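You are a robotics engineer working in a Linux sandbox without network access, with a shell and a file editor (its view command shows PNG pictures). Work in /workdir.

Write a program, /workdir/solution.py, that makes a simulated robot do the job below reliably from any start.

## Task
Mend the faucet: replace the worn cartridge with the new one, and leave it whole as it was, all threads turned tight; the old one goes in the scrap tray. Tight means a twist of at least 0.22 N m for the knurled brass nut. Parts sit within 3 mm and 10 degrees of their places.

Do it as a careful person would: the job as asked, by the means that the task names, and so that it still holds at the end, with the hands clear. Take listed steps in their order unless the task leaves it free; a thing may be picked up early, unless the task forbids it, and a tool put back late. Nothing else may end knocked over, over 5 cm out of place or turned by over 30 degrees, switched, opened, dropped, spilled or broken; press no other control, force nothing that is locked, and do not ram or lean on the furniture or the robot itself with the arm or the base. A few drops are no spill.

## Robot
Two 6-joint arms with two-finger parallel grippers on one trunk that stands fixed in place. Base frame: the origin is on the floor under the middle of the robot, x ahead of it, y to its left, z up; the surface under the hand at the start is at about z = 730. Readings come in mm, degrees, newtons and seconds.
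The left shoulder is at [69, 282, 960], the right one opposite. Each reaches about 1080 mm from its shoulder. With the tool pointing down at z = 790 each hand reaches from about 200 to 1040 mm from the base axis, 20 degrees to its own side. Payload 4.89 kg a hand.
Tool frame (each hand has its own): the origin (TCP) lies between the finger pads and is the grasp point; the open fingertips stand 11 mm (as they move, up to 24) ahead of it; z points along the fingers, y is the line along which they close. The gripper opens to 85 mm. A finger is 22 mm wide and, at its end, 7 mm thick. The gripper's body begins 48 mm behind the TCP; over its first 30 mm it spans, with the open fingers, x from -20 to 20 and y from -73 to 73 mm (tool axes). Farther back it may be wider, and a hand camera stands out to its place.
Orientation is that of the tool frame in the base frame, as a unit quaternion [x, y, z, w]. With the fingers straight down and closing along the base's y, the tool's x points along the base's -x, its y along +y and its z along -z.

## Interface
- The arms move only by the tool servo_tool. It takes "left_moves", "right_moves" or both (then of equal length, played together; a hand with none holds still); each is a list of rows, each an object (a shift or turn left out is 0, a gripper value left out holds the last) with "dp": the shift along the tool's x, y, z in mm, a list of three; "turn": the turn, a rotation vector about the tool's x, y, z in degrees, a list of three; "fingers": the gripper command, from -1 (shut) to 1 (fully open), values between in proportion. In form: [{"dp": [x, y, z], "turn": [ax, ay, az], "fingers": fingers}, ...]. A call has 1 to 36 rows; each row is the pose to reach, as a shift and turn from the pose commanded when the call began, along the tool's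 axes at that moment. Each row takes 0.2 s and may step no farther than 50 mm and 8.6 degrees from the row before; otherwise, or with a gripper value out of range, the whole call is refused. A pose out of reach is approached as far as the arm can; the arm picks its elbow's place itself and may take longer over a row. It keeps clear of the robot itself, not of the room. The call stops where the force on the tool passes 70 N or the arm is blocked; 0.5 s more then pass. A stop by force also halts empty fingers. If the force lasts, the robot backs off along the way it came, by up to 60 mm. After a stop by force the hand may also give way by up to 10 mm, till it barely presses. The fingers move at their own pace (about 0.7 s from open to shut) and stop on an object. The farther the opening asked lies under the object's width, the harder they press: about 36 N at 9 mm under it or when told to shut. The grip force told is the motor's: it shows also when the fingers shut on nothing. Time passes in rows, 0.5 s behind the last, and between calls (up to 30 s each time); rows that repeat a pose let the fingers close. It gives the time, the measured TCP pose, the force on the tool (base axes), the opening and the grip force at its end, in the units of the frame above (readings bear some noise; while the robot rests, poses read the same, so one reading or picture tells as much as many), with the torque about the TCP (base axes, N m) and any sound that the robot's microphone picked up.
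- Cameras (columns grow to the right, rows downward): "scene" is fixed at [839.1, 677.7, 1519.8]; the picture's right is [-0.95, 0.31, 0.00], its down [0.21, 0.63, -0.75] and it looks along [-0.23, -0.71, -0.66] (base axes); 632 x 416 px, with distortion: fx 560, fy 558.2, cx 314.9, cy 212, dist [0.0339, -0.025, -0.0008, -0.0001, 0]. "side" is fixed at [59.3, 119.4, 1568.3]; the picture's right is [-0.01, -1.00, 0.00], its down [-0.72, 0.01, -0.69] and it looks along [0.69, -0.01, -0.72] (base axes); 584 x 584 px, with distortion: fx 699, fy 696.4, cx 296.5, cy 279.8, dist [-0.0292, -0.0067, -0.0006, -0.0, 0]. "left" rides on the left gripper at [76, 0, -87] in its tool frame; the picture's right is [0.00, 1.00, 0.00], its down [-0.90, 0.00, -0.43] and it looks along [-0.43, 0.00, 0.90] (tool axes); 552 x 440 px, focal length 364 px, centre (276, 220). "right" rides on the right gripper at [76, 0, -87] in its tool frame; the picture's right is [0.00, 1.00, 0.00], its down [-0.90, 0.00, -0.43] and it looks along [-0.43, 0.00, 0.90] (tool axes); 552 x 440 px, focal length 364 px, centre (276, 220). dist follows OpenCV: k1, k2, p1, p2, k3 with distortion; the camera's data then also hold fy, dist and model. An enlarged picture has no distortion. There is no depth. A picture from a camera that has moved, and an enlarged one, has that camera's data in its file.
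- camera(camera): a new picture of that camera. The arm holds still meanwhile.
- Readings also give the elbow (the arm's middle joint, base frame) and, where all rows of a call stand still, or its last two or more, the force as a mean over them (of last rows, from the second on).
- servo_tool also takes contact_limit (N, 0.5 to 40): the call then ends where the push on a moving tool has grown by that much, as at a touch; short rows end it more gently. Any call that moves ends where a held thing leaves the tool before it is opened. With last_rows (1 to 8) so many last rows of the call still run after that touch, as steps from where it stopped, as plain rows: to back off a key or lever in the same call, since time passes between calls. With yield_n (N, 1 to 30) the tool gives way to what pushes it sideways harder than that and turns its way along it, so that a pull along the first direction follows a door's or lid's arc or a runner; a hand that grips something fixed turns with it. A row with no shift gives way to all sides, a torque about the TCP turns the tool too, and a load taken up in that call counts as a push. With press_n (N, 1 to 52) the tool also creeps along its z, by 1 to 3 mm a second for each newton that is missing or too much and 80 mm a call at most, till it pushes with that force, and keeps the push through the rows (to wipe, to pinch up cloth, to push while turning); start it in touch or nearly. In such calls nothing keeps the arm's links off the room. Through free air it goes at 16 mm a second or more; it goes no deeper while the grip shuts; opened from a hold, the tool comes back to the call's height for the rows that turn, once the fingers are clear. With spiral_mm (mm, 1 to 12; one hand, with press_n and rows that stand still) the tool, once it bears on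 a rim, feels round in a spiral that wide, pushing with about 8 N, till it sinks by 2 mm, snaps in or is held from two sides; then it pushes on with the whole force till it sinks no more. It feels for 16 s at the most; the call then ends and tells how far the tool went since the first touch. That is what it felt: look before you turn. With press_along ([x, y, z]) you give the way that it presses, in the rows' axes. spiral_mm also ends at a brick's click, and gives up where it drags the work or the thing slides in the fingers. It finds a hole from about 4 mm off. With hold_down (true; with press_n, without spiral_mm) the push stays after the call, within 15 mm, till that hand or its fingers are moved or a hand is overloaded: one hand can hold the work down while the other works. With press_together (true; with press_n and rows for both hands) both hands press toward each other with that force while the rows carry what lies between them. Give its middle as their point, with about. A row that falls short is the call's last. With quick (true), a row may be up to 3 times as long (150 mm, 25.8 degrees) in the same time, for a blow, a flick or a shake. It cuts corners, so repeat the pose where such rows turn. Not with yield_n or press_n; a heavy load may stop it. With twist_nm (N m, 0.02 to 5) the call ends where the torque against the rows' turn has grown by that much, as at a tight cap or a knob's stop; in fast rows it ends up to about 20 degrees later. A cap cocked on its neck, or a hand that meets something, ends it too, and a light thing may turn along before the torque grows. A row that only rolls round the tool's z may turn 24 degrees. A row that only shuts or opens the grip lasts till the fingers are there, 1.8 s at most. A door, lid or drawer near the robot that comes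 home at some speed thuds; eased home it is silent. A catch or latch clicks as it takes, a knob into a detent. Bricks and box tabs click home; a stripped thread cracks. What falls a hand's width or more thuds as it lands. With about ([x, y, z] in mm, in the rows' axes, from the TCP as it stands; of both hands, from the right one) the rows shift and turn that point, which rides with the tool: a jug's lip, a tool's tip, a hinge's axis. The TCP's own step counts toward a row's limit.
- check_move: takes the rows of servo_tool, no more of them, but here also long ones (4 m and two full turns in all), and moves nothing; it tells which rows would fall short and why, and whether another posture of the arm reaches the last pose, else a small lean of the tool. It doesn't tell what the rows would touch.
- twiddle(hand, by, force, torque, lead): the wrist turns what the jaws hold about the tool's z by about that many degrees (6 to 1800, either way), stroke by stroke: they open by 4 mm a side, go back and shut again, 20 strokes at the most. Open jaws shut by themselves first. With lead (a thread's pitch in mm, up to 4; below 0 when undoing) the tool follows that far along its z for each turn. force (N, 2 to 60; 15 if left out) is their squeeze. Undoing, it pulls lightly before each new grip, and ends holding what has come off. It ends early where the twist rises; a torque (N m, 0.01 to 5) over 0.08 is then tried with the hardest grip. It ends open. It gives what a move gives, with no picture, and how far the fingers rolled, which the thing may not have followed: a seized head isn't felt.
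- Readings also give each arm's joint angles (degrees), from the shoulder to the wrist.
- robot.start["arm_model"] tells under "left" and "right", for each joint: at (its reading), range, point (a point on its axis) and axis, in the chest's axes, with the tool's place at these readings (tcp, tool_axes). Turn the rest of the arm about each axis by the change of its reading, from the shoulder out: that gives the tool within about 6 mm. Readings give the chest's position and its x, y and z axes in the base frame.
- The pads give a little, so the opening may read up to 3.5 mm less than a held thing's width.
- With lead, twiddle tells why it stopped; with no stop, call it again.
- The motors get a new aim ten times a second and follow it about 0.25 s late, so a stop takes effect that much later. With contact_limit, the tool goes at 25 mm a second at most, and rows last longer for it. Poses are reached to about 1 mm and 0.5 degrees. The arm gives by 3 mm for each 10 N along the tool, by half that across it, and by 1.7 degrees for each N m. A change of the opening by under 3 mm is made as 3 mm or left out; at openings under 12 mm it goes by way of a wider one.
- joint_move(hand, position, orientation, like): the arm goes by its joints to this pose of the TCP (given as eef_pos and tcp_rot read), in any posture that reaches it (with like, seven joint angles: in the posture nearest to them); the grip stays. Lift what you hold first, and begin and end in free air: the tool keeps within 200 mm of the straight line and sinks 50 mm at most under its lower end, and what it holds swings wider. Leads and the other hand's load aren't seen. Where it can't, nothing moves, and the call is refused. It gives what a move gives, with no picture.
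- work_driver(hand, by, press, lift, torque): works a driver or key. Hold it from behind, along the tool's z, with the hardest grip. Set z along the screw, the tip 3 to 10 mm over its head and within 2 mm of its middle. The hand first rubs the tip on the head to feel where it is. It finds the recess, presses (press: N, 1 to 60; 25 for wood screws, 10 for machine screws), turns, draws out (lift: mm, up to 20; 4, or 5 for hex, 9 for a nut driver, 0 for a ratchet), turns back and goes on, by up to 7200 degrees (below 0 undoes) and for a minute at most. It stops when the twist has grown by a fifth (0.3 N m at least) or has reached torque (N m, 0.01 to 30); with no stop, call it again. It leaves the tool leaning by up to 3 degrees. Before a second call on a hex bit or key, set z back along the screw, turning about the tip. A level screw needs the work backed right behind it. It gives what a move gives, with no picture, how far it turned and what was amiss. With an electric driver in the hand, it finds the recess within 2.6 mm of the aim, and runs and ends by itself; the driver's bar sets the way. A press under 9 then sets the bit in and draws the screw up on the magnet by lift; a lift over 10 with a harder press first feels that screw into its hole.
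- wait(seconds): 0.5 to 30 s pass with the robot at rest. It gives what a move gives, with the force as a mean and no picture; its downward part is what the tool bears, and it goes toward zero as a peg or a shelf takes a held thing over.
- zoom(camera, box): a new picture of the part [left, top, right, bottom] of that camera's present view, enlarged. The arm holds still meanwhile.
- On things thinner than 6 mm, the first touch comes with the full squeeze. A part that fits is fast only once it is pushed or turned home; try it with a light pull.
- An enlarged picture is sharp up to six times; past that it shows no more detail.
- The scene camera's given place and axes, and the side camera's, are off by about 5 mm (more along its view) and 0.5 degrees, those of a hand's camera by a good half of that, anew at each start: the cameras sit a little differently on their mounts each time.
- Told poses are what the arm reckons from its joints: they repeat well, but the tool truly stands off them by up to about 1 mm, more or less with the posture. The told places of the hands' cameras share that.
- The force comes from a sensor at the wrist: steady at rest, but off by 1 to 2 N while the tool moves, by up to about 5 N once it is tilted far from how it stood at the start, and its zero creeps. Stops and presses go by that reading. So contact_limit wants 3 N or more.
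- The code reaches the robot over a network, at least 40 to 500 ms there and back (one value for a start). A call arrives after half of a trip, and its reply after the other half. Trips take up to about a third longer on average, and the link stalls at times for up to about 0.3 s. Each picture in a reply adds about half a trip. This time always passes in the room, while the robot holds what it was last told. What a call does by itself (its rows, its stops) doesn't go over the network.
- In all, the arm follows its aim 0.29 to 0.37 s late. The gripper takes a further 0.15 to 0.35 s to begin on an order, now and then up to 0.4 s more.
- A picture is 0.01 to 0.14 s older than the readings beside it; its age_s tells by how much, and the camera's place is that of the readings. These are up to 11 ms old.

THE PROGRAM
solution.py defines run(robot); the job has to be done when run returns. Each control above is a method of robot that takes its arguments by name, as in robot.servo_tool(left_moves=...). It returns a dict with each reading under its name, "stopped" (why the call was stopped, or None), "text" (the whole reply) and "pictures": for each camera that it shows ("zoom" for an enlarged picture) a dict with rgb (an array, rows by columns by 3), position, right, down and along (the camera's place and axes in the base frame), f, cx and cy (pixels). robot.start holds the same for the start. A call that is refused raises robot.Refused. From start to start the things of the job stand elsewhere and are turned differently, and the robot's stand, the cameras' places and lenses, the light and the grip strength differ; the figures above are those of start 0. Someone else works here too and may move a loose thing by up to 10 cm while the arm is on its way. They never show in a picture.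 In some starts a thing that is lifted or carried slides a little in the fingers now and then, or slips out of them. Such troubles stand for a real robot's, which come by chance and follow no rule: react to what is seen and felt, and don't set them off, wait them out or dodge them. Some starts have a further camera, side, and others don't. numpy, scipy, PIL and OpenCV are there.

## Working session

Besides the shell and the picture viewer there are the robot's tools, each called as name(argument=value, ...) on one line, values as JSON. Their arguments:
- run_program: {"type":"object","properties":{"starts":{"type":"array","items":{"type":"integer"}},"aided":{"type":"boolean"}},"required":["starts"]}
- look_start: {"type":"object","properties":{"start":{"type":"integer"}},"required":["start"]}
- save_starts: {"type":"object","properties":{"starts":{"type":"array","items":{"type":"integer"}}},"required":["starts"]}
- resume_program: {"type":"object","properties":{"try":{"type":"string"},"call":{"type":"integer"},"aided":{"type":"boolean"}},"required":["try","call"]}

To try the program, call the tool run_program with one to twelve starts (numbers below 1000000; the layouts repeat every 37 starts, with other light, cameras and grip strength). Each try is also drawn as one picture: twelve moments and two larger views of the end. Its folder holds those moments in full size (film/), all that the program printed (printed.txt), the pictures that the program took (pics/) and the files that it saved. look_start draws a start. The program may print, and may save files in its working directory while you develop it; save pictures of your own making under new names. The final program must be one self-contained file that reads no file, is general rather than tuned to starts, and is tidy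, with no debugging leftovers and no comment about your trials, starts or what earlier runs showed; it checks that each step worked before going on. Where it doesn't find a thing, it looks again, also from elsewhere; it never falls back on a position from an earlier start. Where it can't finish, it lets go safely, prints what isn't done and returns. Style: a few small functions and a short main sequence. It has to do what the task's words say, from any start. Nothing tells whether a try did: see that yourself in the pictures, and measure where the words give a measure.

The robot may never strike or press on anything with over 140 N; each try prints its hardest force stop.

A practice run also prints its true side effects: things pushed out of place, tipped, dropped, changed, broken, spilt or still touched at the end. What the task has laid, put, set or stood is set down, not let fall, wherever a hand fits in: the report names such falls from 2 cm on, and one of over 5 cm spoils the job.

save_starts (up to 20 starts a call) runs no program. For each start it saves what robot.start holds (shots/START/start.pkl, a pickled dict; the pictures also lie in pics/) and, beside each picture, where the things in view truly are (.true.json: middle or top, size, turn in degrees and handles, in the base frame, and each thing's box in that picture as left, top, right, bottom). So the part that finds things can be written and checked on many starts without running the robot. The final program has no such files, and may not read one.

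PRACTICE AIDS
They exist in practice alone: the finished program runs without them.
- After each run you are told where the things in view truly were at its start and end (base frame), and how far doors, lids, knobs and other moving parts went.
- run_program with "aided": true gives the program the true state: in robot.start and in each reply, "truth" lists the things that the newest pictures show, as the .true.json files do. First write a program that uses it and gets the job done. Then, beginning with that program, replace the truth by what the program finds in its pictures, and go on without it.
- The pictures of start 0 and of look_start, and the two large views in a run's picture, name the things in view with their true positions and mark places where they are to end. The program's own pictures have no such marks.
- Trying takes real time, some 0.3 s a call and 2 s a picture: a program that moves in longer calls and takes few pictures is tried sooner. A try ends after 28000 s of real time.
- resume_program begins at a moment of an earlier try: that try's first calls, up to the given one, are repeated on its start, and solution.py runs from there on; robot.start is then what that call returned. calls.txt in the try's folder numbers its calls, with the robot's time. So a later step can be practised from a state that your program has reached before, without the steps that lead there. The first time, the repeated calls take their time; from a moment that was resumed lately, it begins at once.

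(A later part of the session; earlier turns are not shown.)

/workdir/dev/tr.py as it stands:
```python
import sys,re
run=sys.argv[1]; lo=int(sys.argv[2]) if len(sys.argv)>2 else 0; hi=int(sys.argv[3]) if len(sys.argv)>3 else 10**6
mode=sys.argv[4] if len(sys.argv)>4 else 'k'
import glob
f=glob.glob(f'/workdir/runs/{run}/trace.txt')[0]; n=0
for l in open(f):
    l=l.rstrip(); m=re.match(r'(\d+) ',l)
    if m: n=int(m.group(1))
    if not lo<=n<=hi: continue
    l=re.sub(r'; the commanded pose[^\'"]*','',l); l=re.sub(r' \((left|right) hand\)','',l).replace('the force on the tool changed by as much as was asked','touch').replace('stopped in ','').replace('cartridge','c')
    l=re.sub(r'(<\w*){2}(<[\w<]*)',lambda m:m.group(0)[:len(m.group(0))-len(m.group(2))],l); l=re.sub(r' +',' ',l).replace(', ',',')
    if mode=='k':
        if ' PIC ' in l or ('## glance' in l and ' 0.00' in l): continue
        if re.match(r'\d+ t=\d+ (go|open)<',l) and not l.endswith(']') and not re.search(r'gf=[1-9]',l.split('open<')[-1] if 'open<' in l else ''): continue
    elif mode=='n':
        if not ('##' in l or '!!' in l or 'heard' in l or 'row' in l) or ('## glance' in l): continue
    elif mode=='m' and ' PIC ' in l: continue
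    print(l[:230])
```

run_program(starts=[1,2,3,4,5,6,7,8,9,10,11,13], aided=true)

```text
start 1: the program ran to its end; ended at 573 s after 254 calls; force stops 0; side effects: none; picture: runs/013_start1/film.png
truly, at the start (base frame, mm): new cartridge middle [799.0, -25.0, 765.0], turned -172.0 degrees; knurled brass nut middle [710.0, 40.0, 831.0], turned -180.0 degrees; faucet handle middle [710.0, 2.0, 874.0], turned -180.0 degrees; scrap tray top [556.0, -13.0, 734.0], turned 164.0 degrees; faucet leaflet middle [710.0, -284.0, 987.0], turned -180.0 degrees; scrap tray middle [556.0, -13.0, 745.0], turned 164.0 degrees
truly, at the end (base frame, mm): new cartridge middle [710.0, 42.0, 841.0], turned 180.0 degrees; knurled brass nut middle [710.0, 40.0, 831.0], turned -21.0 degrees; faucet handle middle [711.0, 2.0, 874.0], turned -179.0 degrees; worn cartridge middle [555.0, -12.0, 769.0], turned -180.0 degrees; scrap tray top [556.0, -13.0, 734.0], turned 164.0 degrees; scrap tray middle [556.0, -13.0, 745.0], turned 164.0 degrees; faucet leaflet middle [710.0, -284.0, 987.0], turned -180.0 degrees; blue breaker middle [1015.0, 60.0, 764.0], turned -180.0 degrees; red breaker middle [1015.0, -50.0, 764.0], turned 178.0 degrees; blue breaker middle [1015.0, 170.0, 764.0], turned -178.0 degrees; red breaker middle [1072.0, 60.0, 764.0], turned -180.0 degrees; blue breaker middle [1065.0, -50.0, 764.0], turned -179.0 degrees; white breaker middle [1072.0, 170.0, 764.0], turned 179.0 degrees
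Trying again: the handle is not where it was.
done

start 2: the program ran to its end; ended at 424 s after 207 calls; force stops 0; side effects: none; picture: runs/013_start2/film.png
truly, at the start (base frame, mm): new cartridge middle [267.0, 657.0, 765.0], turned -175.0 degrees; knurled brass nut middle [410.0, 510.0, 831.0], turned -90.0 degrees; faucet handle middle [448.0, 510.0, 874.0], turned -90.0 degrees; scrap tray top [375.0, 387.0, 734.0], turned -83.0 degrees; scrap tray middle [375.0, 387.0, 745.0], turned -83.0 degrees; faucet leaflet middle [734.0, 510.0, 987.0], turned -90.0 degrees; blue breaker middle [390.0, 815.0, 764.0], turned -90.0 degrees; blue breaker middle [280.0, 815.0, 764.0], turned -88.0 degrees
truly, at the end (base frame, mm): new cartridge middle [409.0, 509.0, 841.0], turned -93.0 degrees; knurled brass nut middle [410.0, 510.0, 831.0], turned 95.0 degrees; faucet handle middle [448.0, 510.0, 874.0], turned -90.0 degrees; worn cartridge middle [372.0, 387.0, 769.0], turned -90.0 degrees; scrap tray top [375.0, 387.0, 734.0], turned -83.0 degrees; scrap tray middle [375.0, 387.0, 745.0], turned -83.0 degrees; faucet leaflet middle [734.0, 510.0, 987.0], turned -90.0 degrees; blue breaker middle [390.0, 815.0, 764.0], turned -90.0 degrees; red breaker middle [500.0, 815.0, 764.0], turned -92.0 degrees; blue breaker middle [280.0, 815.0, 764.0], turned -88.0 degrees; red breaker middle [390.0, 872.0, 764.0], turned -90.0 degrees; blue breaker middle [500.0, 865.0, 764.0], turned -89.0 degrees; white breaker middle [280.0, 872.0, 764.0], turned -91.0 degrees
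truly, parts that move: spare battery catch slides from 0 (shut) to 4 (open) mm: -0 at the start, -0 to -0 on the way, -0 at the end
done

start 3: the program ran to its end; ended at 328 s after 156 calls; force stops 0; side effects: none; picture: runs/013_start3/film.png
truly, at the start (base frame, mm): new cartridge middle [800.0, 106.0, 765.0], turned -148.0 degrees; knurled brass nut middle [615.0, 35.0, 831.0], turned -135.0 degrees; faucet handle middle [642.0, 8.0, 874.0], turned -135.0 degrees; scrap tray top [575.0, -126.0, 734.0], turned -104.0 degrees; blue breaker middle [739.0, 343.0, 764.0], turned -133.0 degrees; white breaker middle [779.0, 383.0, 764.0], turned -136.0 degrees; faucet leaflet middle [850.0, -191.0, 987.0], turned -135.0 degrees; blue breaker middle [817.0, 265.0, 764.0], turned -135.0 degrees; red breaker middle [820.0, 424.0, 764.0], turned -137.0 degrees; red breaker middle [857.0, 305.0, 764.0], turned -135.0 degrees; white breaker middle [898.0, 346.0, 764.0], turned -133.0 degrees; red breaker middle [894.0, 187.0, 764.0], turned -137.0 degrees; blue breaker middle [930.0, 223.0, 764.0], turned -134.0 degrees; wide green breaker middle [972.0, 265.0, 764.0], turned -136.0 degrees; long brass ground bar middle [926.0, 488.0, 742.0], turned -135.0 degrees; scrap tray middle [575.0, -126.0, 745.0], turned -104.0 degrees
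truly, at the end (base frame, mm): new cartridge middle [847.0, 161.0, 746.0], turned 131.0 degrees; knurled brass nut middle [503.0, 99.0, 744.0], turned 25.0 degrees; faucet handle middle [734.0, 101.0, 758.0], turned -135.0 degrees; worn cartridge middle [574.0, -126.0, 769.0], turned -136.0 degrees; scrap tray top [575.0, -126.0, 734.0], turned -104.0 degrees; red breaker middle [894.0, 187.0, 764.0], turned -137.0 degrees; blue breaker middle [930.0, 223.0, 764.0], turned -134.0 degrees; blue breaker middle [817.0, 265.0, 764.0], turned -135.0 degrees; red breaker middle [857.0, 305.0, 764.0], turned -135.0 degrees; wide green breaker middle [972.0, 265.0, 764.0], turned -136.0 degrees; white breaker middle [898.0, 346.0, 764.0], turned -133.0 degrees; blue breaker middle [739.0, 343.0, 764.0], turned -133.0 degrees; white breaker middle [779.0, 383.0, 764.0], turned -136.0 degrees; red breaker middle [820.0, 424.0, 764.0], turned -137.0 degrees; faucet leaflet middle [850.0, -191.0, 987.0], turned -135.0 degrees; long brass ground bar middle [926.0, 488.0, 742.0], turned -135.0 degrees
Trying again: a move was stopped: stopped in row 1 (left hand): the held thing left the tool; the commanded pose is now the measured one.
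Trying again: the new cartridge cannot be gripped where it lies.
Trying again: the new cartridge cannot be gripped where it lies.
Trying again: the new cartridge cannot be gripped where it lies.
Trying again: the new cartridge cannot be gripped where it lies.
Not done: the work on the new cartridge failed again and again.

start 4: the program ran to its end; ended at 609 s after 272 calls; force stops 0; side effects: worn cartridge was dropped, not set down; picture: runs/013_start4/film.png
truly, at the start (base frame, mm): new cartridge middle [973.0, 12.0, 765.0], turned -85.0 degrees; knurled brass nut middle [810.0, 40.0, 831.0], turned -180.0 degrees; faucet handle middle [810.0, 2.0, 874.0], turned -180.0 degrees; scrap tray top [651.0, 43.0, 734.0], turned -161.0 degrees; faucet leaflet middle [810.0, -284.0, 987.0], turned -180.0 degrees; scrap tray middle [651.0, 43.0, 745.0], turned -161.0 degrees; battery charger middle [730.0, -530.0, 826.0], turned 90.0 degrees; spare battery catch middle [890.0, -480.0, 830.0], slid to -0.0 (shut 0.0, open 4.0)
truly, at the end (base frame, mm): new cartridge middle [965.0, 16.0, 765.0], turned -82.0 degrees; knurled brass nut middle [886.0, 169.0, 744.0], turned -24.0 degrees; faucet handle middle [756.0, 132.0, 758.0], turned 149.0 degrees; worn cartridge middle [733.0, 89.0, 749.0], turned 138.0 degrees; scrap tray top [645.0, 42.0, 734.0], turned -161.0 degrees; blue breaker middle [1115.0, 60.0, 764.0], turned -180.0 degrees; red breaker middle [1115.0, -50.0, 764.0], turned 178.0 degrees; blue breaker middle [1115.0, 170.0, 764.0], turned -178.0 degrees; faucet leaflet middle [810.0, -284.0, 987.0], turned -180.0 degrees; scrap tray middle [645.0, 42.0, 745.0], turned -161.0 degrees; red breaker middle [1172.0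, 60.0, 764.0], turned -180.0 degrees; blue breaker middle [1165.0, -50.0, 764.0], turned -179.0 degrees; white breaker middle [1172.0, 170.0, 764.0], turned 179.0 degrees; white breaker middle [1230.0, 60.0, 764.0], turned -178.0 degrees; wide green breaker middle [1225.0, -50.0, 764.0], turned 179.0 degrees; red breaker middle [1230.0, 170.0, 764.0], turned 178.0 degrees
truly, parts that move: spare battery catch slides from 0 (shut) to 4 (open) mm: -0 at the start, -0 to -0 on the way, -0 at the end
Trying again: a move was stopped: stopped in row 6 (left hand): the held thing left the tool; the commanded pose is now the measured one.
Trying again: a move was stopped: stopped in row 6 (left hand): the held thing left the tool; the commanded pose is now the measured one.
Trying again: the worn cartridge is nowhere to be seen.
Trying again: the worn cartridge is nowhere to be seen.
Trying again: the worn cartridge is nowhere to be seen.
Not done: the work on the worn cartridge failed again and again.

start 5: the program ran to its end; ended at 324 s after 155 calls; force stops 0; side effects: none; picture: runs/013_start5/film.png
truly, at the start (base frame, mm): new cartridge middle [903.0, -85.0, 765.0], turned -168.0 degrees; knurled brass nut middle [760.0, -10.0, 831.0], turned -180.0 degrees; faucet handle middle [760.0, -48.0, 874.0], turned -180.0 degrees; scrap tray top [897.0, 40.0, 734.0], turned -6.0 degrees; faucet leaflet middle [755.0, -334.0, 987.0], turned 179.0 degrees
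truly, at the end (base frame, mm): new cartridge middle [903.0, -85.0, 765.0], turned -168.0 degrees; knurled brass nut middle [727.0, 115.0, 744.0], turned -20.0 degrees; faucet handle middle [629.0, -48.0, 758.0], turned -180.0 degrees; worn cartridge middle [897.0, 40.0, 769.0], turned 177.0 degrees; scrap tray top [897.0, 40.0, 734.0], turned -6.0 degrees; faucet leaflet middle [755.0, -334.0, 987.0], turned 179.0 degrees; scrap tray middle [897.0, 40.0, 745.0], turned -6.0 degrees; red breaker middle [1065.0, -100.0, 764.0], turned 178.0 degrees; blue breaker middle [1065.0, 10.0, 764.0], turned -180.0 degrees; blue breaker middle [1115.0, -100.0, 764.0], turned -179.0 degrees; red breaker middle [1122.0, 10.0, 764.0], turned -180.0 degrees; blue breaker middle [1065.0, 120.0, 764.0], turned -178.0 degrees; wide green breaker middle [1175.0, -100.0, 764.0], turned 179.0 degrees; white breaker middle [1180.0, 10.0, 764.0], turned -178.0 degrees; white breaker middle [1122.0, 120.0, 764.0], turned 179.0 degrees; red breaker middle [1180.0, 120.0, 764.0], turned 178.0 degrees
Trying again: the new cartridge is nowhere to be seen.
Trying again: the new cartridge is nowhere to be seen.
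Trying again: the new cartridge is nowhere to be seen.
Trying again: the new cartridge is nowhere to be seen.
Trying again: the new cartridge is nowhere to be seen.
Not done: the work on the new cartridge failed again and again.

start 6: the program ran to its end; ended at 41 s after 15 calls; force stops 0; side effects: none; picture: runs/013_start6/film.png
truly, at the start (base frame, mm): new cartridge middle [422.0, 659.0, 765.0], turned -92.0 degrees; knurled brass nut middle [510.0, 510.0, 831.0], turned -90.0 degrees; faucet handle middle [548.0, 510.0, 874.0], turned -90.0 degrees; scrap tray top [579.0, 358.0, 734.0], turned -90.0 degrees; scrap tray middle [579.0, 358.0, 745.0], turned -90.0 degrees; faucet leaflet middle [834.0, 510.0, 987.0], turned -90.0 degrees; blue breaker middle [490.0, 815.0, 764.0], turned -90.0 degrees; blue breaker middle [380.0, 815.0, 764.0], turned -88.0 degrees; red breaker middle [600.0, 815.0, 764.0], turned -92.0 degrees
truly, at the end (base frame, mm): new cartridge middle [422.0, 659.0, 765.0], turned -92.0 degrees; knurled brass nut middle [510.0, 510.0, 831.0], turned -90.0 degrees; faucet handle middle [548.0, 510.0, 874.0], turned -90.0 degrees; scrap tray top [579.0, 358.0, 734.0], turned -90.0 degrees; scrap tray middle [579.0, 358.0, 745.0], turned -90.0 degrees; faucet leaflet middle [834.0, 510.0, 987.0], turned -90.0 degrees; blue breaker middle [490.0, 815.0, 764.0], turned -90.0 degrees; red breaker middle [600.0, 815.0, 764.0], turned -92.0 degrees; blue breaker middle [380.0, 815.0, 764.0], turned -88.0 degrees; red breaker middle [490.0, 872.0, 764.0], turned -90.0 degrees; blue breaker middle [600.0, 865.0, 764.0], turned -89.0 degrees; white breaker middle [380.0, 872.0, 764.0], turned -91.0 degrees
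Not done: the faucet could not be measured.

start 7: the program ran to its end; ended at 601 s after 322 calls; force stops 0; side effects: none; picture: runs/013_start7/film.png
truly, at the start (base frame, mm): new cartridge middle [980.0, 103.0, 765.0], turned -121.0 degrees; knurled brass nut middle [792.0, 0.0, 831.0], turned -135.0 degrees; faucet handle middle [819.0, -27.0, 874.0], turned -135.0 degrees; scrap tray top [731.0, -167.0, 734.0], turned -123.0 degrees; scrap tray middle [731.0, -167.0, 745.0], turned -123.0 degrees; faucet leaflet middle [1021.0, -229.0, 987.0], turned -135.0 degrees
truly, at the end (base frame, mm): new cartridge middle [791.0, 2.0, 841.0], turned -135.0 degrees; knurled brass nut middle [792.0, 0.0, 831.0], turned -42.0 degrees; faucet handle middle [818.0, -28.0, 874.0], turned -137.0 degrees; worn cartridge middle [729.0, -165.0, 769.0], turned -133.0 degrees; scrap tray top [731.0, -167.0, 734.0], turned -123.0 degrees; blue breaker middle [993.0, 230.0, 764.0], turned -135.0 degrees; red breaker middle [1071.0, 152.0, 764.0], turned -137.0 degrees; faucet leaflet middle [1021.0, -229.0, 987.0], turned -135.0 degrees; blue breaker middle [916.0, 308.0, 764.0], turned -133.0 degrees; red breaker middle [1034.0, 270.0, 764.0], turned -135.0 degrees; blue breaker middle [1107.0, 187.0, 764.0], turned -134.0 degrees; scrap tray middle [731.0, -167.0, 745.0], turned -123.0 degrees; white breaker middle [956.0, 348.0, 764.0], turned -136.0 degrees; white breaker middle [1075.0, 311.0, 764.0], turned -133.0 degrees; wide green breaker middle [1149.0, 230.0, 764.0], turned -136.0 degrees; red breaker middle [997.0, 389.0, 764.0], turned -137.0 degrees
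Trying again: the nut is not where it was.
Trying again: the handle is not where it was.
Trying again: a move was stopped: stopped in row 3 (left hand): the held thing left the tool; the commanded pose is now the measured one.
Trying again: the handle is nowhere to be seen.
Trying again: the handle is nowhere to be seen.
Trying again: the handle is nowhere to be seen.
Not done: the work on the handle failed again and again.

start 8: the program ran to its end; ended at 404 s after 209 calls; force stops 0; side effects: none; picture: runs/013_start8/film.png
truly, at the start (base frame, mm): new cartridge middle [679.0, 259.0, 765.0], turned 179.0 degrees; knurled brass nut middle [615.0, 35.0, 831.0], turned -135.0 degrees; faucet handle middle [642.0, 8.0, 874.0], turned -135.0 degrees; scrap tray top [474.0, -20.0, 734.0], turned -116.0 degrees; blue breaker middle [739.0, 343.0, 764.0], turned -133.0 degrees; faucet leaflet middle [857.0, -184.0, 987.0], turned -135.0 degrees; white breaker middle [779.0, 383.0, 764.0], turned -136.0 degrees; blue breaker middle [817.0, 265.0, 764.0], turned -135.0 degrees; red breaker middle [820.0, 424.0, 764.0], turned -137.0 degrees; scrap tray middle [474.0, -20.0, 745.0], turned -116.0 degrees; red breaker middle [857.0, 305.0, 764.0], turned -135.0 degrees; white breaker middle [898.0, 346.0, 764.0], turned -133.0 degrees; red breaker middle [894.0, 187.0, 764.0], turned -137.0 degrees
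truly, at the end (base frame, mm): new cartridge middle [615.0, 36.0, 841.0], turned -137.0 degrees; knurled brass nut middle [615.0, 35.0, 831.0], turned -7.0 degrees; faucet handle middle [642.0, 9.0, 874.0], turned -135.0 degrees; worn cartridge middle [475.0, -19.0, 769.0], turned -135.0 degrees; scrap tray top [474.0, -20.0, 734.0], turned -116.0 degrees; scrap tray middle [474.0, -20.0, 745.0], turned -116.0 degrees; faucet leaflet middle [857.0, -184.0, 987.0], turned -135.0 degrees; blue breaker middle [817.0, 265.0, 764.0], turned -135.0 degrees; red breaker middle [894.0, 187.0, 764.0], turned -137.0 degrees; blue breaker middle [739.0, 343.0, 764.0], turned -133.0 degrees; red breaker middle [857.0, 305.0, 764.0], turned -135.0 degrees; blue breaker middle [930.0, 223.0, 764.0], turned -134.0 degrees; white breaker middle [779.0, 383.0, 764.0], turned -136.0 degrees
done

start 9: the program ran to its end; ended at 379 s after 185 calls; force stops 0; side effects: none; picture: runs/013_start9/film.png
truly, at the start (base frame, mm): new cartridge middle [907.0, 117.0, 765.0], turned -132.0 degrees; knurled brass nut middle [757.0, -35.0, 831.0], turned -135.0 degrees; faucet handle middle [783.0, -62.0, 874.0], turned -135.0 degrees; scrap tray top [689.0, -210.0, 734.0], turned -135.0 degrees; scrap tray middle [689.0, -210.0, 745.0], turned -135.0 degrees; blue breaker middle [880.0, 272.0, 764.0], turned -133.0 degrees
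truly, at the end (base frame, mm): new cartridge middle [907.0, 117.0, 765.0], turned -132.0 degrees; knurled brass nut middle [757.0, -35.0, 836.0], turned 26.0 degrees; faucet handle middle [848.0, 50.0, 758.0], turned -135.0 degrees; worn cartridge middle [755.0, -34.0, 841.0], turned -139.0 degrees; scrap tray top [689.0, -210.0, 734.0], turned -135.0 degrees; blue breaker middle [958.0, 194.0, 764.0], turned -135.0 degrees; faucet leaflet middle [1007.0, -244.0, 987.0], turned -135.0 degrees; red breaker middle [1036.0, 117.0, 764.0], turned -137.0 degrees; blue breaker middle [880.0, 272.0, 764.0], turned -133.0 degrees; red breaker middle [998.0, 235.0, 764.0], turned -135.0 degrees; blue breaker middle [1071.0, 152.0, 764.0], turned -134.0 degrees; scrap tray middle [689.0, -210.0, 745.0], turned -135.0 degrees; white breaker middle [921.0, 313.0, 764.0], turned -136.0 degrees; white breaker middle [1039.0, 276.0, 764.0], turned -133.0 degrees; wide green breaker middle [1114.0, 194.0, 764.0], turned -136.0 degrees; red breaker middle [962.0, 354.0, 764.0], turned -137.0 degrees
Trying again: a move was stopped: stopped in row 10 (left hand): the held thing left the tool; the commanded pose is now the measured one.
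Trying again: the nut is nowhere to be seen.
Trying again: the nut is nowhere to be seen.
Trying again: the nut is nowhere to be seen.
Trying again: the nut is nowhere to be seen.
Not done: the work on the nut failed again and again.

start 10: the program ran to its end; ended at 427 s after 199 calls; force stops 0; side effects: none; picture: runs/013_start10/film.png
truly, at the start (base frame, mm): new cartridge middle [725.0, 68.0, 765.0], turned 164.0 degrees; knurled brass nut middle [721.0, -71.0, 831.0], turned -135.0 degrees; faucet handle middle [748.0, -98.0, 874.0], turned -135.0 degrees; scrap tray top [582.0, -69.0, 734.0], turned -101.0 degrees; scrap tray middle [582.0, -69.0, 745.0], turned -101.0 degrees; faucet leaflet middle [950.0, -300.0, 987.0], turned -135.0 degrees
truly, at the end (base frame, mm): new cartridge middle [719.0, -69.0, 841.0], turned -136.0 degrees; knurled brass nut middle [721.0, -71.0, 831.0], turned 29.0 degrees; faucet handle middle [747.0, -98.0, 874.0], turned -137.0 degrees; worn cartridge middle [581.0, -67.0, 769.0], turned -135.0 degrees; scrap tray top [582.0, -69.0, 734.0], turned -101.0 degrees; scrap tray middle [582.0, -69.0, 745.0], turned -101.0 degrees; faucet leaflet middle [950.0, -300.0, 987.0], turned -135.0 degrees; blue breaker middle [923.0, 159.0, 764.0], turned -135.0 degrees; red breaker middle [1001.0, 81.0, 764.0], turned -137.0 degrees; blue breaker middle [845.0, 237.0, 764.0], turned -133.0 degrees; red breaker middle [963.0, 199.0, 764.0], turned -135.0 degrees; blue breaker middle [1036.0, 117.0, 764.0], turned -134.0 degrees; white breaker middle [885.0, 277.0, 764.0], turned -136.0 degrees
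done

start 11: the program ran to its end; ended at 622 s after 275 calls; force stops 0; side effects: none; picture: runs/013_start11/film.png
truly, at the start (base frame, mm): new cartridge middle [783.0, 78.0, 765.0], turned -22.0 degrees; knurled brass nut middle [686.0, 35.0, 831.0], turned -135.0 degrees; faucet handle middle [713.0, 8.0, 874.0], turned -135.0 degrees; scrap tray top [534.0, -70.0, 734.0], turned -134.0 degrees; blue breaker middle [810.0, 343.0, 764.0], turned -133.0 degrees; scrap tray middle [534.0, -70.0, 745.0], turned -134.0 degrees; white breaker middle [850.0, 383.0, 764.0], turned -136.0 degrees; blue breaker middle [887.0, 265.0, 764.0], turned -135.0 degrees; red breaker middle [891.0, 424.0, 764.0], turned -137.0 degrees; faucet leaflet middle [915.0, -193.0, 987.0], turned -135.0 degrees
truly, at the end (base frame, mm): new cartridge middle [685.0, 36.0, 841.0], turned -135.0 degrees; knurled brass nut middle [686.0, 35.0, 831.0], turned 25.0 degrees; faucet handle middle [712.0, 8.0, 874.0], turned -136.0 degrees; worn cartridge middle [533.0, -69.0, 769.0], turned -136.0 degrees; scrap tray top [534.0, -70.0, 734.0], turned -134.0 degrees; faucet leaflet middle [915.0, -193.0, 987.0], turned -135.0 degrees; red breaker middle [965.0, 187.0, 764.0], turned -137.0 degrees; blue breaker middle [887.0, 265.0, 764.0], turned -135.0 degrees; blue breaker middle [1001.0, 223.0, 764.0], turned -134.0 degrees; red breaker middle [928.0, 305.0, 764.0], turned -135.0 degrees; blue breaker middle [810.0, 343.0, 764.0], turned -133.0 degrees; wide green breaker middle [1043.0, 265.0, 764.0], turned -136.0 degrees; white breaker middle [969.0, 346.0, 764.0], turned -133.0 degrees; white breaker middle [850.0, 383.0, 764.0], turned -136.0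 degrees; scrap tray middle [534.0, -70.0, 745.0], turned -134.0 degrees; red breaker middle [891.0, 424.0, 764.0], turned -137.0 degrees
truly, parts that move: spare battery catch slides from 0 (shut) to 4 (open) mm: -0 at the start, -0 to -0 on the way, -0 at the end
Trying again: the handle is not where it was.
Trying again: a move was stopped: stopped in row 3 (left hand): the held thing left the tool; the commanded pose is now the measured one.
Trying again: the handle is nowhere to be seen.
Trying again: the handle is nowhere to be seen.
Trying again: the handle is nowhere to be seen.
Not done: the work on the handle failed again and again.

start 13: the program ran to its end; ended at 499 s after 217 calls; force stops 0; side effects: none; picture: runs/013_start13/film.png
truly, at the start (base frame, mm): new cartridge middle [821.0, 79.0, 765.0], turned -145.0 degrees; knurled brass nut middle [792.0, 0.0, 831.0], turned -135.0 degrees; faucet handle middle [819.0, -27.0, 874.0], turned -135.0 degrees; scrap tray top [747.0, -123.0, 734.0], turned -130.0 degrees; scrap tray middle [747.0, -123.0, 745.0], turned -130.0 degrees; blue breaker middle [916.0, 308.0, 764.0], turned -133.0 degrees
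truly, at the end (base frame, mm): new cartridge middle [791.0, 2.0, 841.0], turned -135.0 degrees; knurled brass nut middle [792.0, 0.0, 831.0], turned 21.0 degrees; faucet handle middle [819.0, -27.0, 875.0], turned -135.0 degrees; worn cartridge middle [745.0, -122.0, 769.0], turned -135.0 degrees; scrap tray top [747.0, -123.0, 734.0], turned -130.0 degrees; scrap tray middle [747.0, -123.0, 745.0], turned -130.0 degrees; faucet leaflet middle [1021.0, -229.0, 987.0], turned -135.0 degrees; blue breaker middle [993.0, 230.0, 764.0], turned -135.0 degrees; red breaker middle [1071.0, 152.0, 764.0], turned -137.0 degrees; blue breaker middle [916.0, 308.0, 764.0], turned -133.0 degrees; red breaker middle [1034.0, 270.0, 764.0], turned -135.0 degrees; blue breaker middle [1107.0, 187.0, 764.0], turned -134.0 degrees; white breaker middle [956.0, 348.0, 764.0], turned -136.0 degrees
done
```

```bash
cd /workdir; for s in 3 4 7 9 11; do echo "=== $s"; grep -n -B3 -A1 'held thing left' runs/013_start$s/trace.txt | grep -v '!!' | grep -v PIC | sed 's/; the commanded.*//' | cut -c1-190; done; for s in 1 7 11; do echo "=== moved $s"; grep -B4 -A8 'not where it was' runs/013_start$s/trace.txt | grep '##' | cut -c1-170; done
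```

```text
=== 3
143-117 t=235 open<take<fetch<lower_into_place<insert l p=[800.7, 105.4, 805.3] F=[-0.1, -0.1, -0.1] Tz=-0.01 gap=9.2 gf=44.9 q7=-44.9 
144-118 t=238 go<lift<fetch<lower_into_place l p=[800.6, 105.6, 835.4] F=[0.2, -0.4, -1.6] Tz=-0.03 gap=8.8 gf=45.0 q7=-44.9 
145-119 t=240 go<lift<fetch<lower_into_place l p=[800.6, 105.4, 967.8] F=[-0.1, 0.0, -0.3] Tz=-0.03 gap=7.9 gf=1.6 q7=-44.9 
146:120 t=240 go<lower_into_place<insert l p=[798.7, 104.8, 968.3] F=[0.0, 0.0, -0.2] Tz=-0.01 gap=0.0 gf=35.8 q7=-44.8 ['heard: thud', 'stopped in row 1 (left hand): the held thing left the
148-121 t=242 open<recover l p=[798.8, 104.8, 968.3] F=[0.1, 0.1, -0.5] Tz=-0.02 gap=49.9 gf=0.0 q7=-44.8 
=== 4
118-94 t=197 open<take<fetch<scrap l p=[808.3, 38.1, 880.0] F=[-0.6, 1.5, 0.0] Tz=0.04 gap=8.8 gf=35.3 q7=17.6 
119-95 t=200 go<lift<fetch<scrap l p=[808.5, 37.7, 910.9] F=[-0.2, -0.5, -1.6] Tz=0.01 gap=8.8 gf=35.6 q7=17.6 
120-96 t=202 go<lift<fetch<scrap l p=[808.6, 37.4, 968.3] F=[-0.5, -0.2, -1.7] Tz=0.0 gap=8.8 gf=36.1 q7=17.6 
121:97 t=203 go<set_down<scrap l p=[658.0, 40.6, 968.0] F=[-0.5, -0.2, -0.1] Tz=0.03 gap=0.0 gf=27.7 q7=21.2 ['heard: thud', 'stopped in row 6 (left hand): the held thing left the tool
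123-98 t=205 open<recover l p=[657.9, 40.5, 968.2] F=[-0.1, -0.6, -0.1] Tz=0.01 gap=49.9 gf=0.0 q7=21.2 
--
173-142 t=303 go<settle<take<fetch l p=[969.5, 13.2, 761.8] F=[-0.9, 0.4, 0.2] Tz=0.03 gap=56.7 gf=0.1 q7=-8.0 
174-143 t=305 open<take<fetch<scrap l p=[969.3, 13.0, 761.4] F=[-0.9, 0.5, 0.5] Tz=0.02 gap=34.8 gf=35.2 q7=-8.0 
175-144 t=308 go<lift<fetch<scrap l p=[969.0, 13.0, 791.5] F=[-1.0, 0.1, -1.1] Tz=0.03 gap=34.8 gf=35.5 q7=-8.0 
176:145 t=310 go<lift<fetch<scrap l p=[917.5, 36.7, 912.4] F=[-0.7, 0.4, -0.4] Tz=0.0 gap=0.0 gf=20.6 q7=-8.5 ['stopped in row 6 (left hand): the held thing left the tool
178-146 t=312 open<recover l p=[917.5, 36.7, 912.6] F=[-0.2, 0.8, -0.3] Tz=-0.01 gap=49.9 gf=0.1 q7=-8.6 
=== 7
333-272 t=528 open<push_on l p=[791.6, -0.6, 908.9] F=[0.2, -0.5, 2.1] Tz=-0.03 gap=0.0 gf=31.1 q7=-19.1 
334-273 t=530 feel<push_on l p=[791.6, -0.5, 908.9] F=[0.5, -1.3, 0.7] Tz=-0.02 gap=0.0 gf=31.1 q7=-19.1 ["stopped in row 3 (left hand): the force on the tool changed by as much as was asked
335-274 t=533 push_on l p=[791.8, -0.8, 907.8] F=[-5.7, 2.0, 45.7] Tz=-0.02 gap=0.0 gf=31.3 q7=-19.1 ['heard: snap']
336:275 t=534 go<push_on l p=[791.8, -0.6, 942.7] F=[0.3, -0.5, -0.9] Tz=-0.03 gap=0.0 gf=31.0 q7=-19.1 ['stopped in row 3 (left hand): the held thing left the tool
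338-276 t=536 open<recover l p=[791.9, -0.7, 942.5] F=[0.2, -0.4, -0.7] Tz=-0.03 gap=50.4 gf=0.0 q7=-19.1 
=== 9
75-63 t=146 roll<unscrew l p=[756.0, -34.9, 845.1] F=[0.0, 2.6, -0.5] Tz=-0.02 gap=52.8 gf=39.9 q7=154.9 
76-64 t=147 unscrew l p=[756.1, -35.3, 849.3] F=[0.3, 0.7, -2.0] Tz=-0.02 gap=52.8 gf=40.3 q7=154.9 
77-   ## pull nut 4.20 TRUE [757.0, -36.0, 840.0] -67 t0
78:65 t=150 go<lift<unscrew l p=[756.1, -35.4, 877.9] F=[0.4, -0.1, -0.2] Tz=-0.02 gap=32.8 gf=2.0 q7=154.9 ['stopped in row 10 (left hand): the held thing left the tool
80-66 t=151 open<recover l p=[756.2, -35.4, 878.3] F=[-0.2, 0.1, -0.1] Tz=-0.02 gap=33.3 gf=0.1 q7=154.9 
=== 11
256-219 t=513 open<push_on l p=[685.8, 35.7, 910.9] F=[-0.8, 0.0, 2.7] Tz=0.03 gap=0.0 gf=32.2 q7=-18.7 
257-220 t=514 feel<push_on l p=[686.0, 35.6, 911.0] F=[-0.6, -0.6, 1.8] Tz=0.02 gap=0.0 gf=32.3 q7=-18.7 ["stopped in row 3 (left hand): the force on the tool changed by as much as was asked
258-221 t=518 push_on l p=[685.8, 35.7, 909.6] F=[-10.7, 4.4, 44.0] Tz=0.03 gap=0.0 gf=31.7 q7=-18.6 ['heard: snap']
259:222 t=520 go<push_on l p=[684.5, 36.2, 945.1] F=[0.2, -0.8, 0.5] Tz=0.02 gap=0.0 gf=34.1 q7=-18.7 ['stopped in row 3 (left hand): the held thing left the tool
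261-223 t=522 open<recover l p=[684.5, 36.0, 945.0] F=[0.1, -0.8, 0.4] Tz=0.01 gap=49.9 gf=0.0 q7=-18.7 
=== moved 1
   ## confirm handle 0.05 p=[837.8  74.3 729.8] yaw=118.4 tilt=0.3 TRUE [833.0, -41.0, 758.0] 116 t0
=== moved 7
   ## confirm nut 0.23 p=[660.   50.8 730. ] yaw=-71.3 tilt=0.0 TRUE [675.0, 52.0, 744.0] -121 t0
   ## confirm handle 0.09 p=[819.3 131.1 730. ] yaw=138.2 tilt=0.0 TRUE [872.0, 92.0, 758.0] 135 t0
=== moved 11
   ## confirm handle 0.04 p=[761.9 164.8 730.9] yaw=133.3 tilt=0.3 TRUE [746.0, 230.0, 758.0] 144 t0
```

```bash
cd /workdir; echo 6; python3 dev/tr.py 013_start6 0 30 m; echo 5; python3 dev/tr.py 013_start5 0 140 n | tail -12; echo 13; python3 dev/tr.py 013_start13 195 400 k | tail -12
```

```text
6
 ## spot faucet 0.77 p=[521.7 507.6 730. ] yaw=-180.0 tilt=0.0 TRUE [510.0,510.0,831.0] -180 t0
 ## choose new c 0.75 p=[435. 656.9 730. ] yaw=-176.5 tilt=0.0 TRUE [422.0,659.0,765.0] 178 t0
 ## choose scrap tray 0.48 p=[591.9 353.8 730. ] yaw=84.1 tilt=0.0 TRUE [579.0,358.0,745.0] -180 t0
4 t=13 go<stand_by<choose_hand r p=[469.8,64.3,1180.0] F=[-0.1,0.1,-0.8] Tz=-0.01 gap=85.3 gf=0.1 q7=37.6
5 t=18 go<stand_by<choose_hand r p=[350.3,-400.3,1200.2] F=[0.0,0.5,-0.5] Tz=0.0 gap=85.3 gf=0.1 q7=-23.5
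6 t=20 go<measure_faucet l p=[466.6,510.2,1159.9] F=[-0.1,-0.2,-1.0] Tz=0.01 gap=85.3 gf=0.1 q7=-31.4
7 t=25 go<measure_faucet l p=[560.6,495.7,1000.5] F=[0.3,-0.5,0.2] Tz=0.05 gap=85.3 gf=0.1 q7=-131.6
10 t=30 go<measure_faucet l p=[513.2,515.2,935.1] F=[1.0,-0.2,-0.2] Tz=0.04 gap=85.3 gf=0.0 q7=-45.3
12 t=36 go<measure_faucet l p=[551.3,503.4,1000.0] F=[-0.2,-0.8,-0.4] Tz=-0.01 gap=85.3 gf=0.0 q7=48.3
14 t=41 go<measure_faucet l p=[513.3,514.5,935.0] F=[0.5,-0.6,-0.3] Tz=0.03 gap=85.3 gf=0.0 q7=135.0
 ## faucet faucet 0.28 p=[510.8 510.2 730. ] yaw=-174.6 tilt=0.0 d=[-8.06 0.36 -3.07] r=[-0.17 2.42 -4.91] TRUE [510.0,510.0,831.0] -180 t0
 !! Not done: the faucet could not be measured.
5
 ## find new c 0.00 TRUE [903.0,-85.0,765.0] 102 t0
 ## find new c 0.00 TRUE [903.0,-85.0,765.0] 102 t0
 ## find new c 0.00 TRUE [903.0,-85.0,765.0] 102 t0
 !! Trying again: the new c is nowhere to be seen.
 ## find new c 0.00 TRUE [903.0,-85.0,765.0] 102 t0
 ## find new c 0.00 TRUE [903.0,-85.0,765.0] 102 t0
 ## find new c 0.00 TRUE [903.0,-85.0,765.0] 102 t0
 ## find new c 0.00 TRUE [903.0,-85.0,765.0] 102 t0
 !! Trying again: the new c is nowhere to be seen.
 ## find new c 0.00 TRUE [903.0,-85.0,765.0] 102 t0
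 ## find new c 0.00 TRUE [903.0,-85.0,765.0] 102 t0
 ## find new c 0.00 TRUE [903.0,-85.0,765.0] 102 t0
13
 ## confirm handle 0.87 p=[678.2 63.8 729.4] yaw=105.0 tilt=0.2 TRUE [689.0,28.0,758.0] 105 t0
198 t=462 take<fetch<lower_into_place l p=[677.9,63.7,754.4] F=[0.5,1.7,1.5] Tz=0.0 gap=70.8 gf=0.1 q7=-56.0
200 t=465 open<take<fetch l p=[678.1,63.9,751.3] F=[0.1,0.9,1.4] Tz=0.0 gap=47.9 gf=38.7 q7=-56.0
 ## measure handle 0.88 p=[790.7 -1.5 890.1] yaw=135.6 tilt=0.2 d=[ 0.27 -0.83 -0.75] r=[ 0.04 0.36 -0.47] TRUE [818.0,-28.0,918.0] 135 t0
207 t=481 feel<lower_into_place<push_on l p=[792.7,-0.3,868.7] F=[-2.8,1.6,10.2] Tz=0.0 gap=47.9 gf=38.7 q7=-24.5
 ## lowered handle 1.15 p=[792. -0.7 847.5] yaw=135.4 tilt=0.1 TRUE [819.0,-27.0,875.0] 135 t0
208 t=485 push_on l p=[792.7,-0.2,868.6] F=[-4.7,2.9,19.1] Tz=-0.02 gap=47.9 gf=38.3 q7=-24.5
211 t=491 open<push_on l p=[792.6,-0.4,909.1] F=[0.5,1.1,2.2] Tz=0.01 gap=0.0 gf=28.5 q7=-24.5
212 t=492 feel<push_on l p=[792.6,-0.4,909.1] F=[0.5,0.9,2.0] Tz=0.01 gap=0.0 gf=29.3 q7=-24.5 ["row 3: touch's line,as far along as th"]
213 t=493 push_on l p=[792.5,-0.4,909.1] F=[0.8,0.9,2.0] Tz=0.0 gap=0.0 gf=29.3 q7=-24.5 ['row 2: the held thing left the tool']
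 !! done
```

```bash
cd /workdir && cat dev/build.sh && wc -l src/*.py dev/*.py && cat src/a_geometry.py src/b1_solid.py src/b2_parts.py
```

```text
#!/bin/bash
cd /workdir
cat src/a_geometry.py src/b1_solid.py src/b2_parts.py src/b3_vision.py src/c_hand.py src/d_bench.py src/e_moves.py > dev/core.py
cat dev/core.py dev/log.py > solution.py
python3 -c "import solution" && wc -l solution.py
    59 src/a_geometry.py
    71 src/b1_solid.py
    51 src/b2_parts.py
   166 src/b3_vision.py
   108 src/c_hand.py
   244 src/d_bench.py
   281 src/e_moves.py
    23 dev/colours.py
   980 dev/core.py
    21 dev/e1.py
    34 dev/e2.py
    30 dev/e3.py
    38 dev/e4.py
    41 dev/e5.py
    16 dev/e6.py
    29 dev/e7.py
    40 dev/fitdim.py
    66 dev/fitdim2.py
    14 dev/grip.py
    60 dev/lib0.py
    55 dev/log.py
    15 dev/mont.py
    18 dev/rect.py
    12 dev/summ.py
    27 dev/tp.py
    18 dev/tr.py
    26 dev/tv1.py
    25 dev/tv2.py
    22 dev/util.py
  2590 total
from collections import namedtuple
from functools import cache, partial

import cv2
import numpy as np
from scipy.optimize import least_squares
from scipy.spatial import ConvexHull
from scipy.spatial.transform import Rotation


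class Trouble(Exception):
    """A step that could not be done."""


# ---------------------------------------------------------------- poses (4 x 4 matrices, mm and degrees)

def shift(x=0.0, y=0.0, z=0.0):
    pose = np.eye(4)
    pose[:3, 3] = x, y, z
    return pose


def turn(x=0.0, y=0.0, z=0.0):
    pose = np.eye(4)
    pose[:3, :3] = Rotation.from_rotvec([x, y, z], degrees=True).as_matrix()
    return pose


def apply(pose, points):
    return np.asarray(points, float) @ pose[:3, :3].T + pose[:3, 3]


def rotvec(pose):
    return Rotation.from_matrix(pose[:3, :3]).as_rotvec(degrees=True)


def unit(v):
    return v / (np.linalg.norm(v, axis=-1, keepdims=True) + 1e-12)


def bearing(v):
    return np.degrees(np.arctan2(v[1], v[0]))


def wrap(angle):
    return (angle + 180) % 360 - 180


def apart(a, b):
    """The level distance between two poses."""
    return np.linalg.norm((a - b)[:2, 3])


def at_height(pose, z):
    return shift(z=z - pose[2, 3]) @ pose


inv = np.linalg.inv
DOWN = turn(x=180)


# ---------------------------------------------------------------- shapes

class Solid:
    """A convex piece of a thing, with points along its edges and over its faces."""

    def __init__(self, paint, *corners):
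        corners = np.vstack(corners).astype(float)
        hull = ConvexHull(corners)
        self.paint, self.corners = paint, corners
        self.planes = np.unique(hull.equations.round(5), axis=0)
        normals, edges = hull.equations[:, :3], []
        for face, others in enumerate(hull.neighbors):
            for k, other in enumerate(others):
                if face < other and normals[face] @ normals[other] < 0.9999:
                    a, b = corners[np.delete(hull.simplices[face], k)]
                    count = int(np.linalg.norm(b - a) / 1.5) + 1
                    edges += [(a + (b - a) * (i + 0.5) / count, unit(b - a), normals[face], normals[other])
                              for i in range(count)]
        self.edges = np.array(edges)
        triangles = corners[hull.simplices]
        areas = np.linalg.norm(np.cross(*(triangles[:, 1:] - triangles[:, :1]).swapaxes(0, 1)), axis=1)
        chance = np.random.default_rng(0)
        faces = chance.choice(len(areas), 120, p=areas / areas.sum())
        self.skin = np.einsum("nk,nkd->nd", chance.dirichlet([1, 1, 1], len(faces)), triangles[faces])
        self.dots = np.vstack([corners[::len(corners) // 40 + 1], self.skin[::3]])

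    def hides(self, points, eye):
        """Which points lie behind this solid, seen from the eye."""
        rays = eye - points
        height = (points + 0.3 * unit(rays)) @ self.planes[:, :3].T + self.planes[:, 3] + 0.01
        rate = rays @ self.planes[:, :3].T + 1e-9
        enter = np.where(rate < 0, -height / rate, 0).max(axis=1)
        leave = np.where(rate > 0, -height / rate, 1).min(axis=1)
        return np.maximum(enter, 0) < leave

    def outline(self, eye):
        """Points and directions of the creases and contours that face the eye."""
        point, _, one, two = self.edges.swapaxes(0, 1)
        facing = [np.sum(normal * (eye - point), axis=1) > 0 for normal in (one, two)]
        crease = np.sum(one * two, axis=1) < 0.9
        return self.edges[(facing[0] != facing[1]) | (crease & facing[0]), :2]


def ring(radius, z, count=48):
    angles = np.linspace(0, 2 * np.pi, count, endpoint=False)
    return np.c_[radius * np.cos(angles), radius * np.sin(angles), np.full(count, z)]


def box(xs, ys, zs):
    return np.array([(x, y, z) for x in xs for y in ys for z in zs], float)


def both(half):
    return -half, half


def dots(solids, pose):
    return apply(pose, np.vstack([solid.dots for solid in solids]))


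def distance(points, solids, pose):
    """Roughly how far each point is from the thing; below zero inside it."""
    local = apply(inv(pose), points)
    return np.min([(local @ solid.planes[:, :3].T + solid.planes[:, 3]).max(axis=1) for solid in solids], axis=0)


def clearance(thing, others):
    """Roughly the gap between a thing and the nearest of the others, each given as (solids, pose)."""
    return min(distance(dots(*a), *b).min() for other in others for a, b in ((thing, other), (other, thing)))


# ---------------------------------------------------------------- the things, each with its origin under its middle
# z is up; x points to the faucet's front, where the slot for the cartridge's key is.

TABLE = 730


def cartridge(body, stem):
    return [Solid(body, ring(16, 0), ring(17.5, 1.5), ring(17.5, 36)),
            Solid(stem, ring(12, 36), ring(12, 48)),
            Solid(stem, box(both(4.5), both(4.5), (48, 69))),
            Solid("red", box((17, 20.5), both(3.5), (14, 35)), [(17, 0, 10), (20.5, 0, 10)])]


NEW, WORN = cartridge("blue", "pale"), cartridge("drab", None)
NUT = [Solid("brass", ring(27, 0), ring(27, 28.5)),
       Solid(None, ring(13.5, 28.5), ring(13.5, 28.6)), Solid(None, ring(21.5, -0.1), ring(21.5, 0))]
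HANDLE = [Solid(None, ring(24, 0), ring(24, 32.6), ring(19, 37.7)),
          Solid("pale", box([-20], both(11), (24.3, 33.2)), box([-100], both(8), (45.6, 54.5))),
          Solid("blue", box((5.5, 10.5), (2.5, 7.5), (37.7, 37.8))),
          Solid("red", box((5.5, 10.5), (-7.5, -2.5), (37.7, 37.8)))]
BODY = [Solid(None, box(both(54.8), both(54.8), (0, 18.5))),
        Solid(None, ring(24.8, 18.5), ring(24.8, 86)),
        Solid(None, ring(21.5, 86), ring(21.5, 101)),
        Solid(None, *[apply(shift(x, 0, z) @ turn(y=108), ring(11, 0, 16)) for x, z in ((-24, 44), (-178, 96))]),
        *[Solid("pale", ring(3.5, 18.5, 16) + corner, ring(3.5, 19.5, 16) + corner)
          for corner in box(both(43.3), both(43.3), [0])]]
TRAY = [Solid("red", box(both(55), both(55), (0, 4))),
        *[Solid("red", apply(turn(z=a), box((55, 57), both(52), [0])), apply(turn(z=a), box((57, 60), both(55), [30])))
          for a in (0, 90, 180, 270)]]
LEAFLET = [Solid(None, box((-235, -500), (-700, 260), (0, 115)), box((-325, -500), (-700, 260), [410]))]
SEAT = {"cartridge": 76, "nut": 87, "handle": 116.4}


def raised(solids, z):
    return [Solid(solid.paint, solid.corners + (0, 0, z)) for solid in solids]


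FAUCET = BODY + raised(NUT, SEAT["nut"]) + raised(HANDLE, SEAT["handle"])


@cache
def gripper(gap):
    """The two fingers, their links, the gripper's body and its camera, in the tool frame."""
    tip, half = np.interp(gap, (10, 54, 85), (24, 19.5, 11)), gap / 2
    finger = np.vstack([box(both(11), (half, half + 8), [tip]), box(both(11), (half, half + 18), [tip - 38])])
    link = np.vstack([box(both(14), (half + 2, half + 30), [tip - 38]), box(both(20), (12, 62 + gap / 8), [-70])])
    return [*[Solid(None, piece * (1, side, 1)) for piece in (finger, link) for side in (1, -1)],
            Solid(None, box(both(20), both(40), [-48]), ring(40, -90, 12), ring(40, -200, 12)),
            Solid(None, box((-55, 97), both(16), (-82, -115)))]
```

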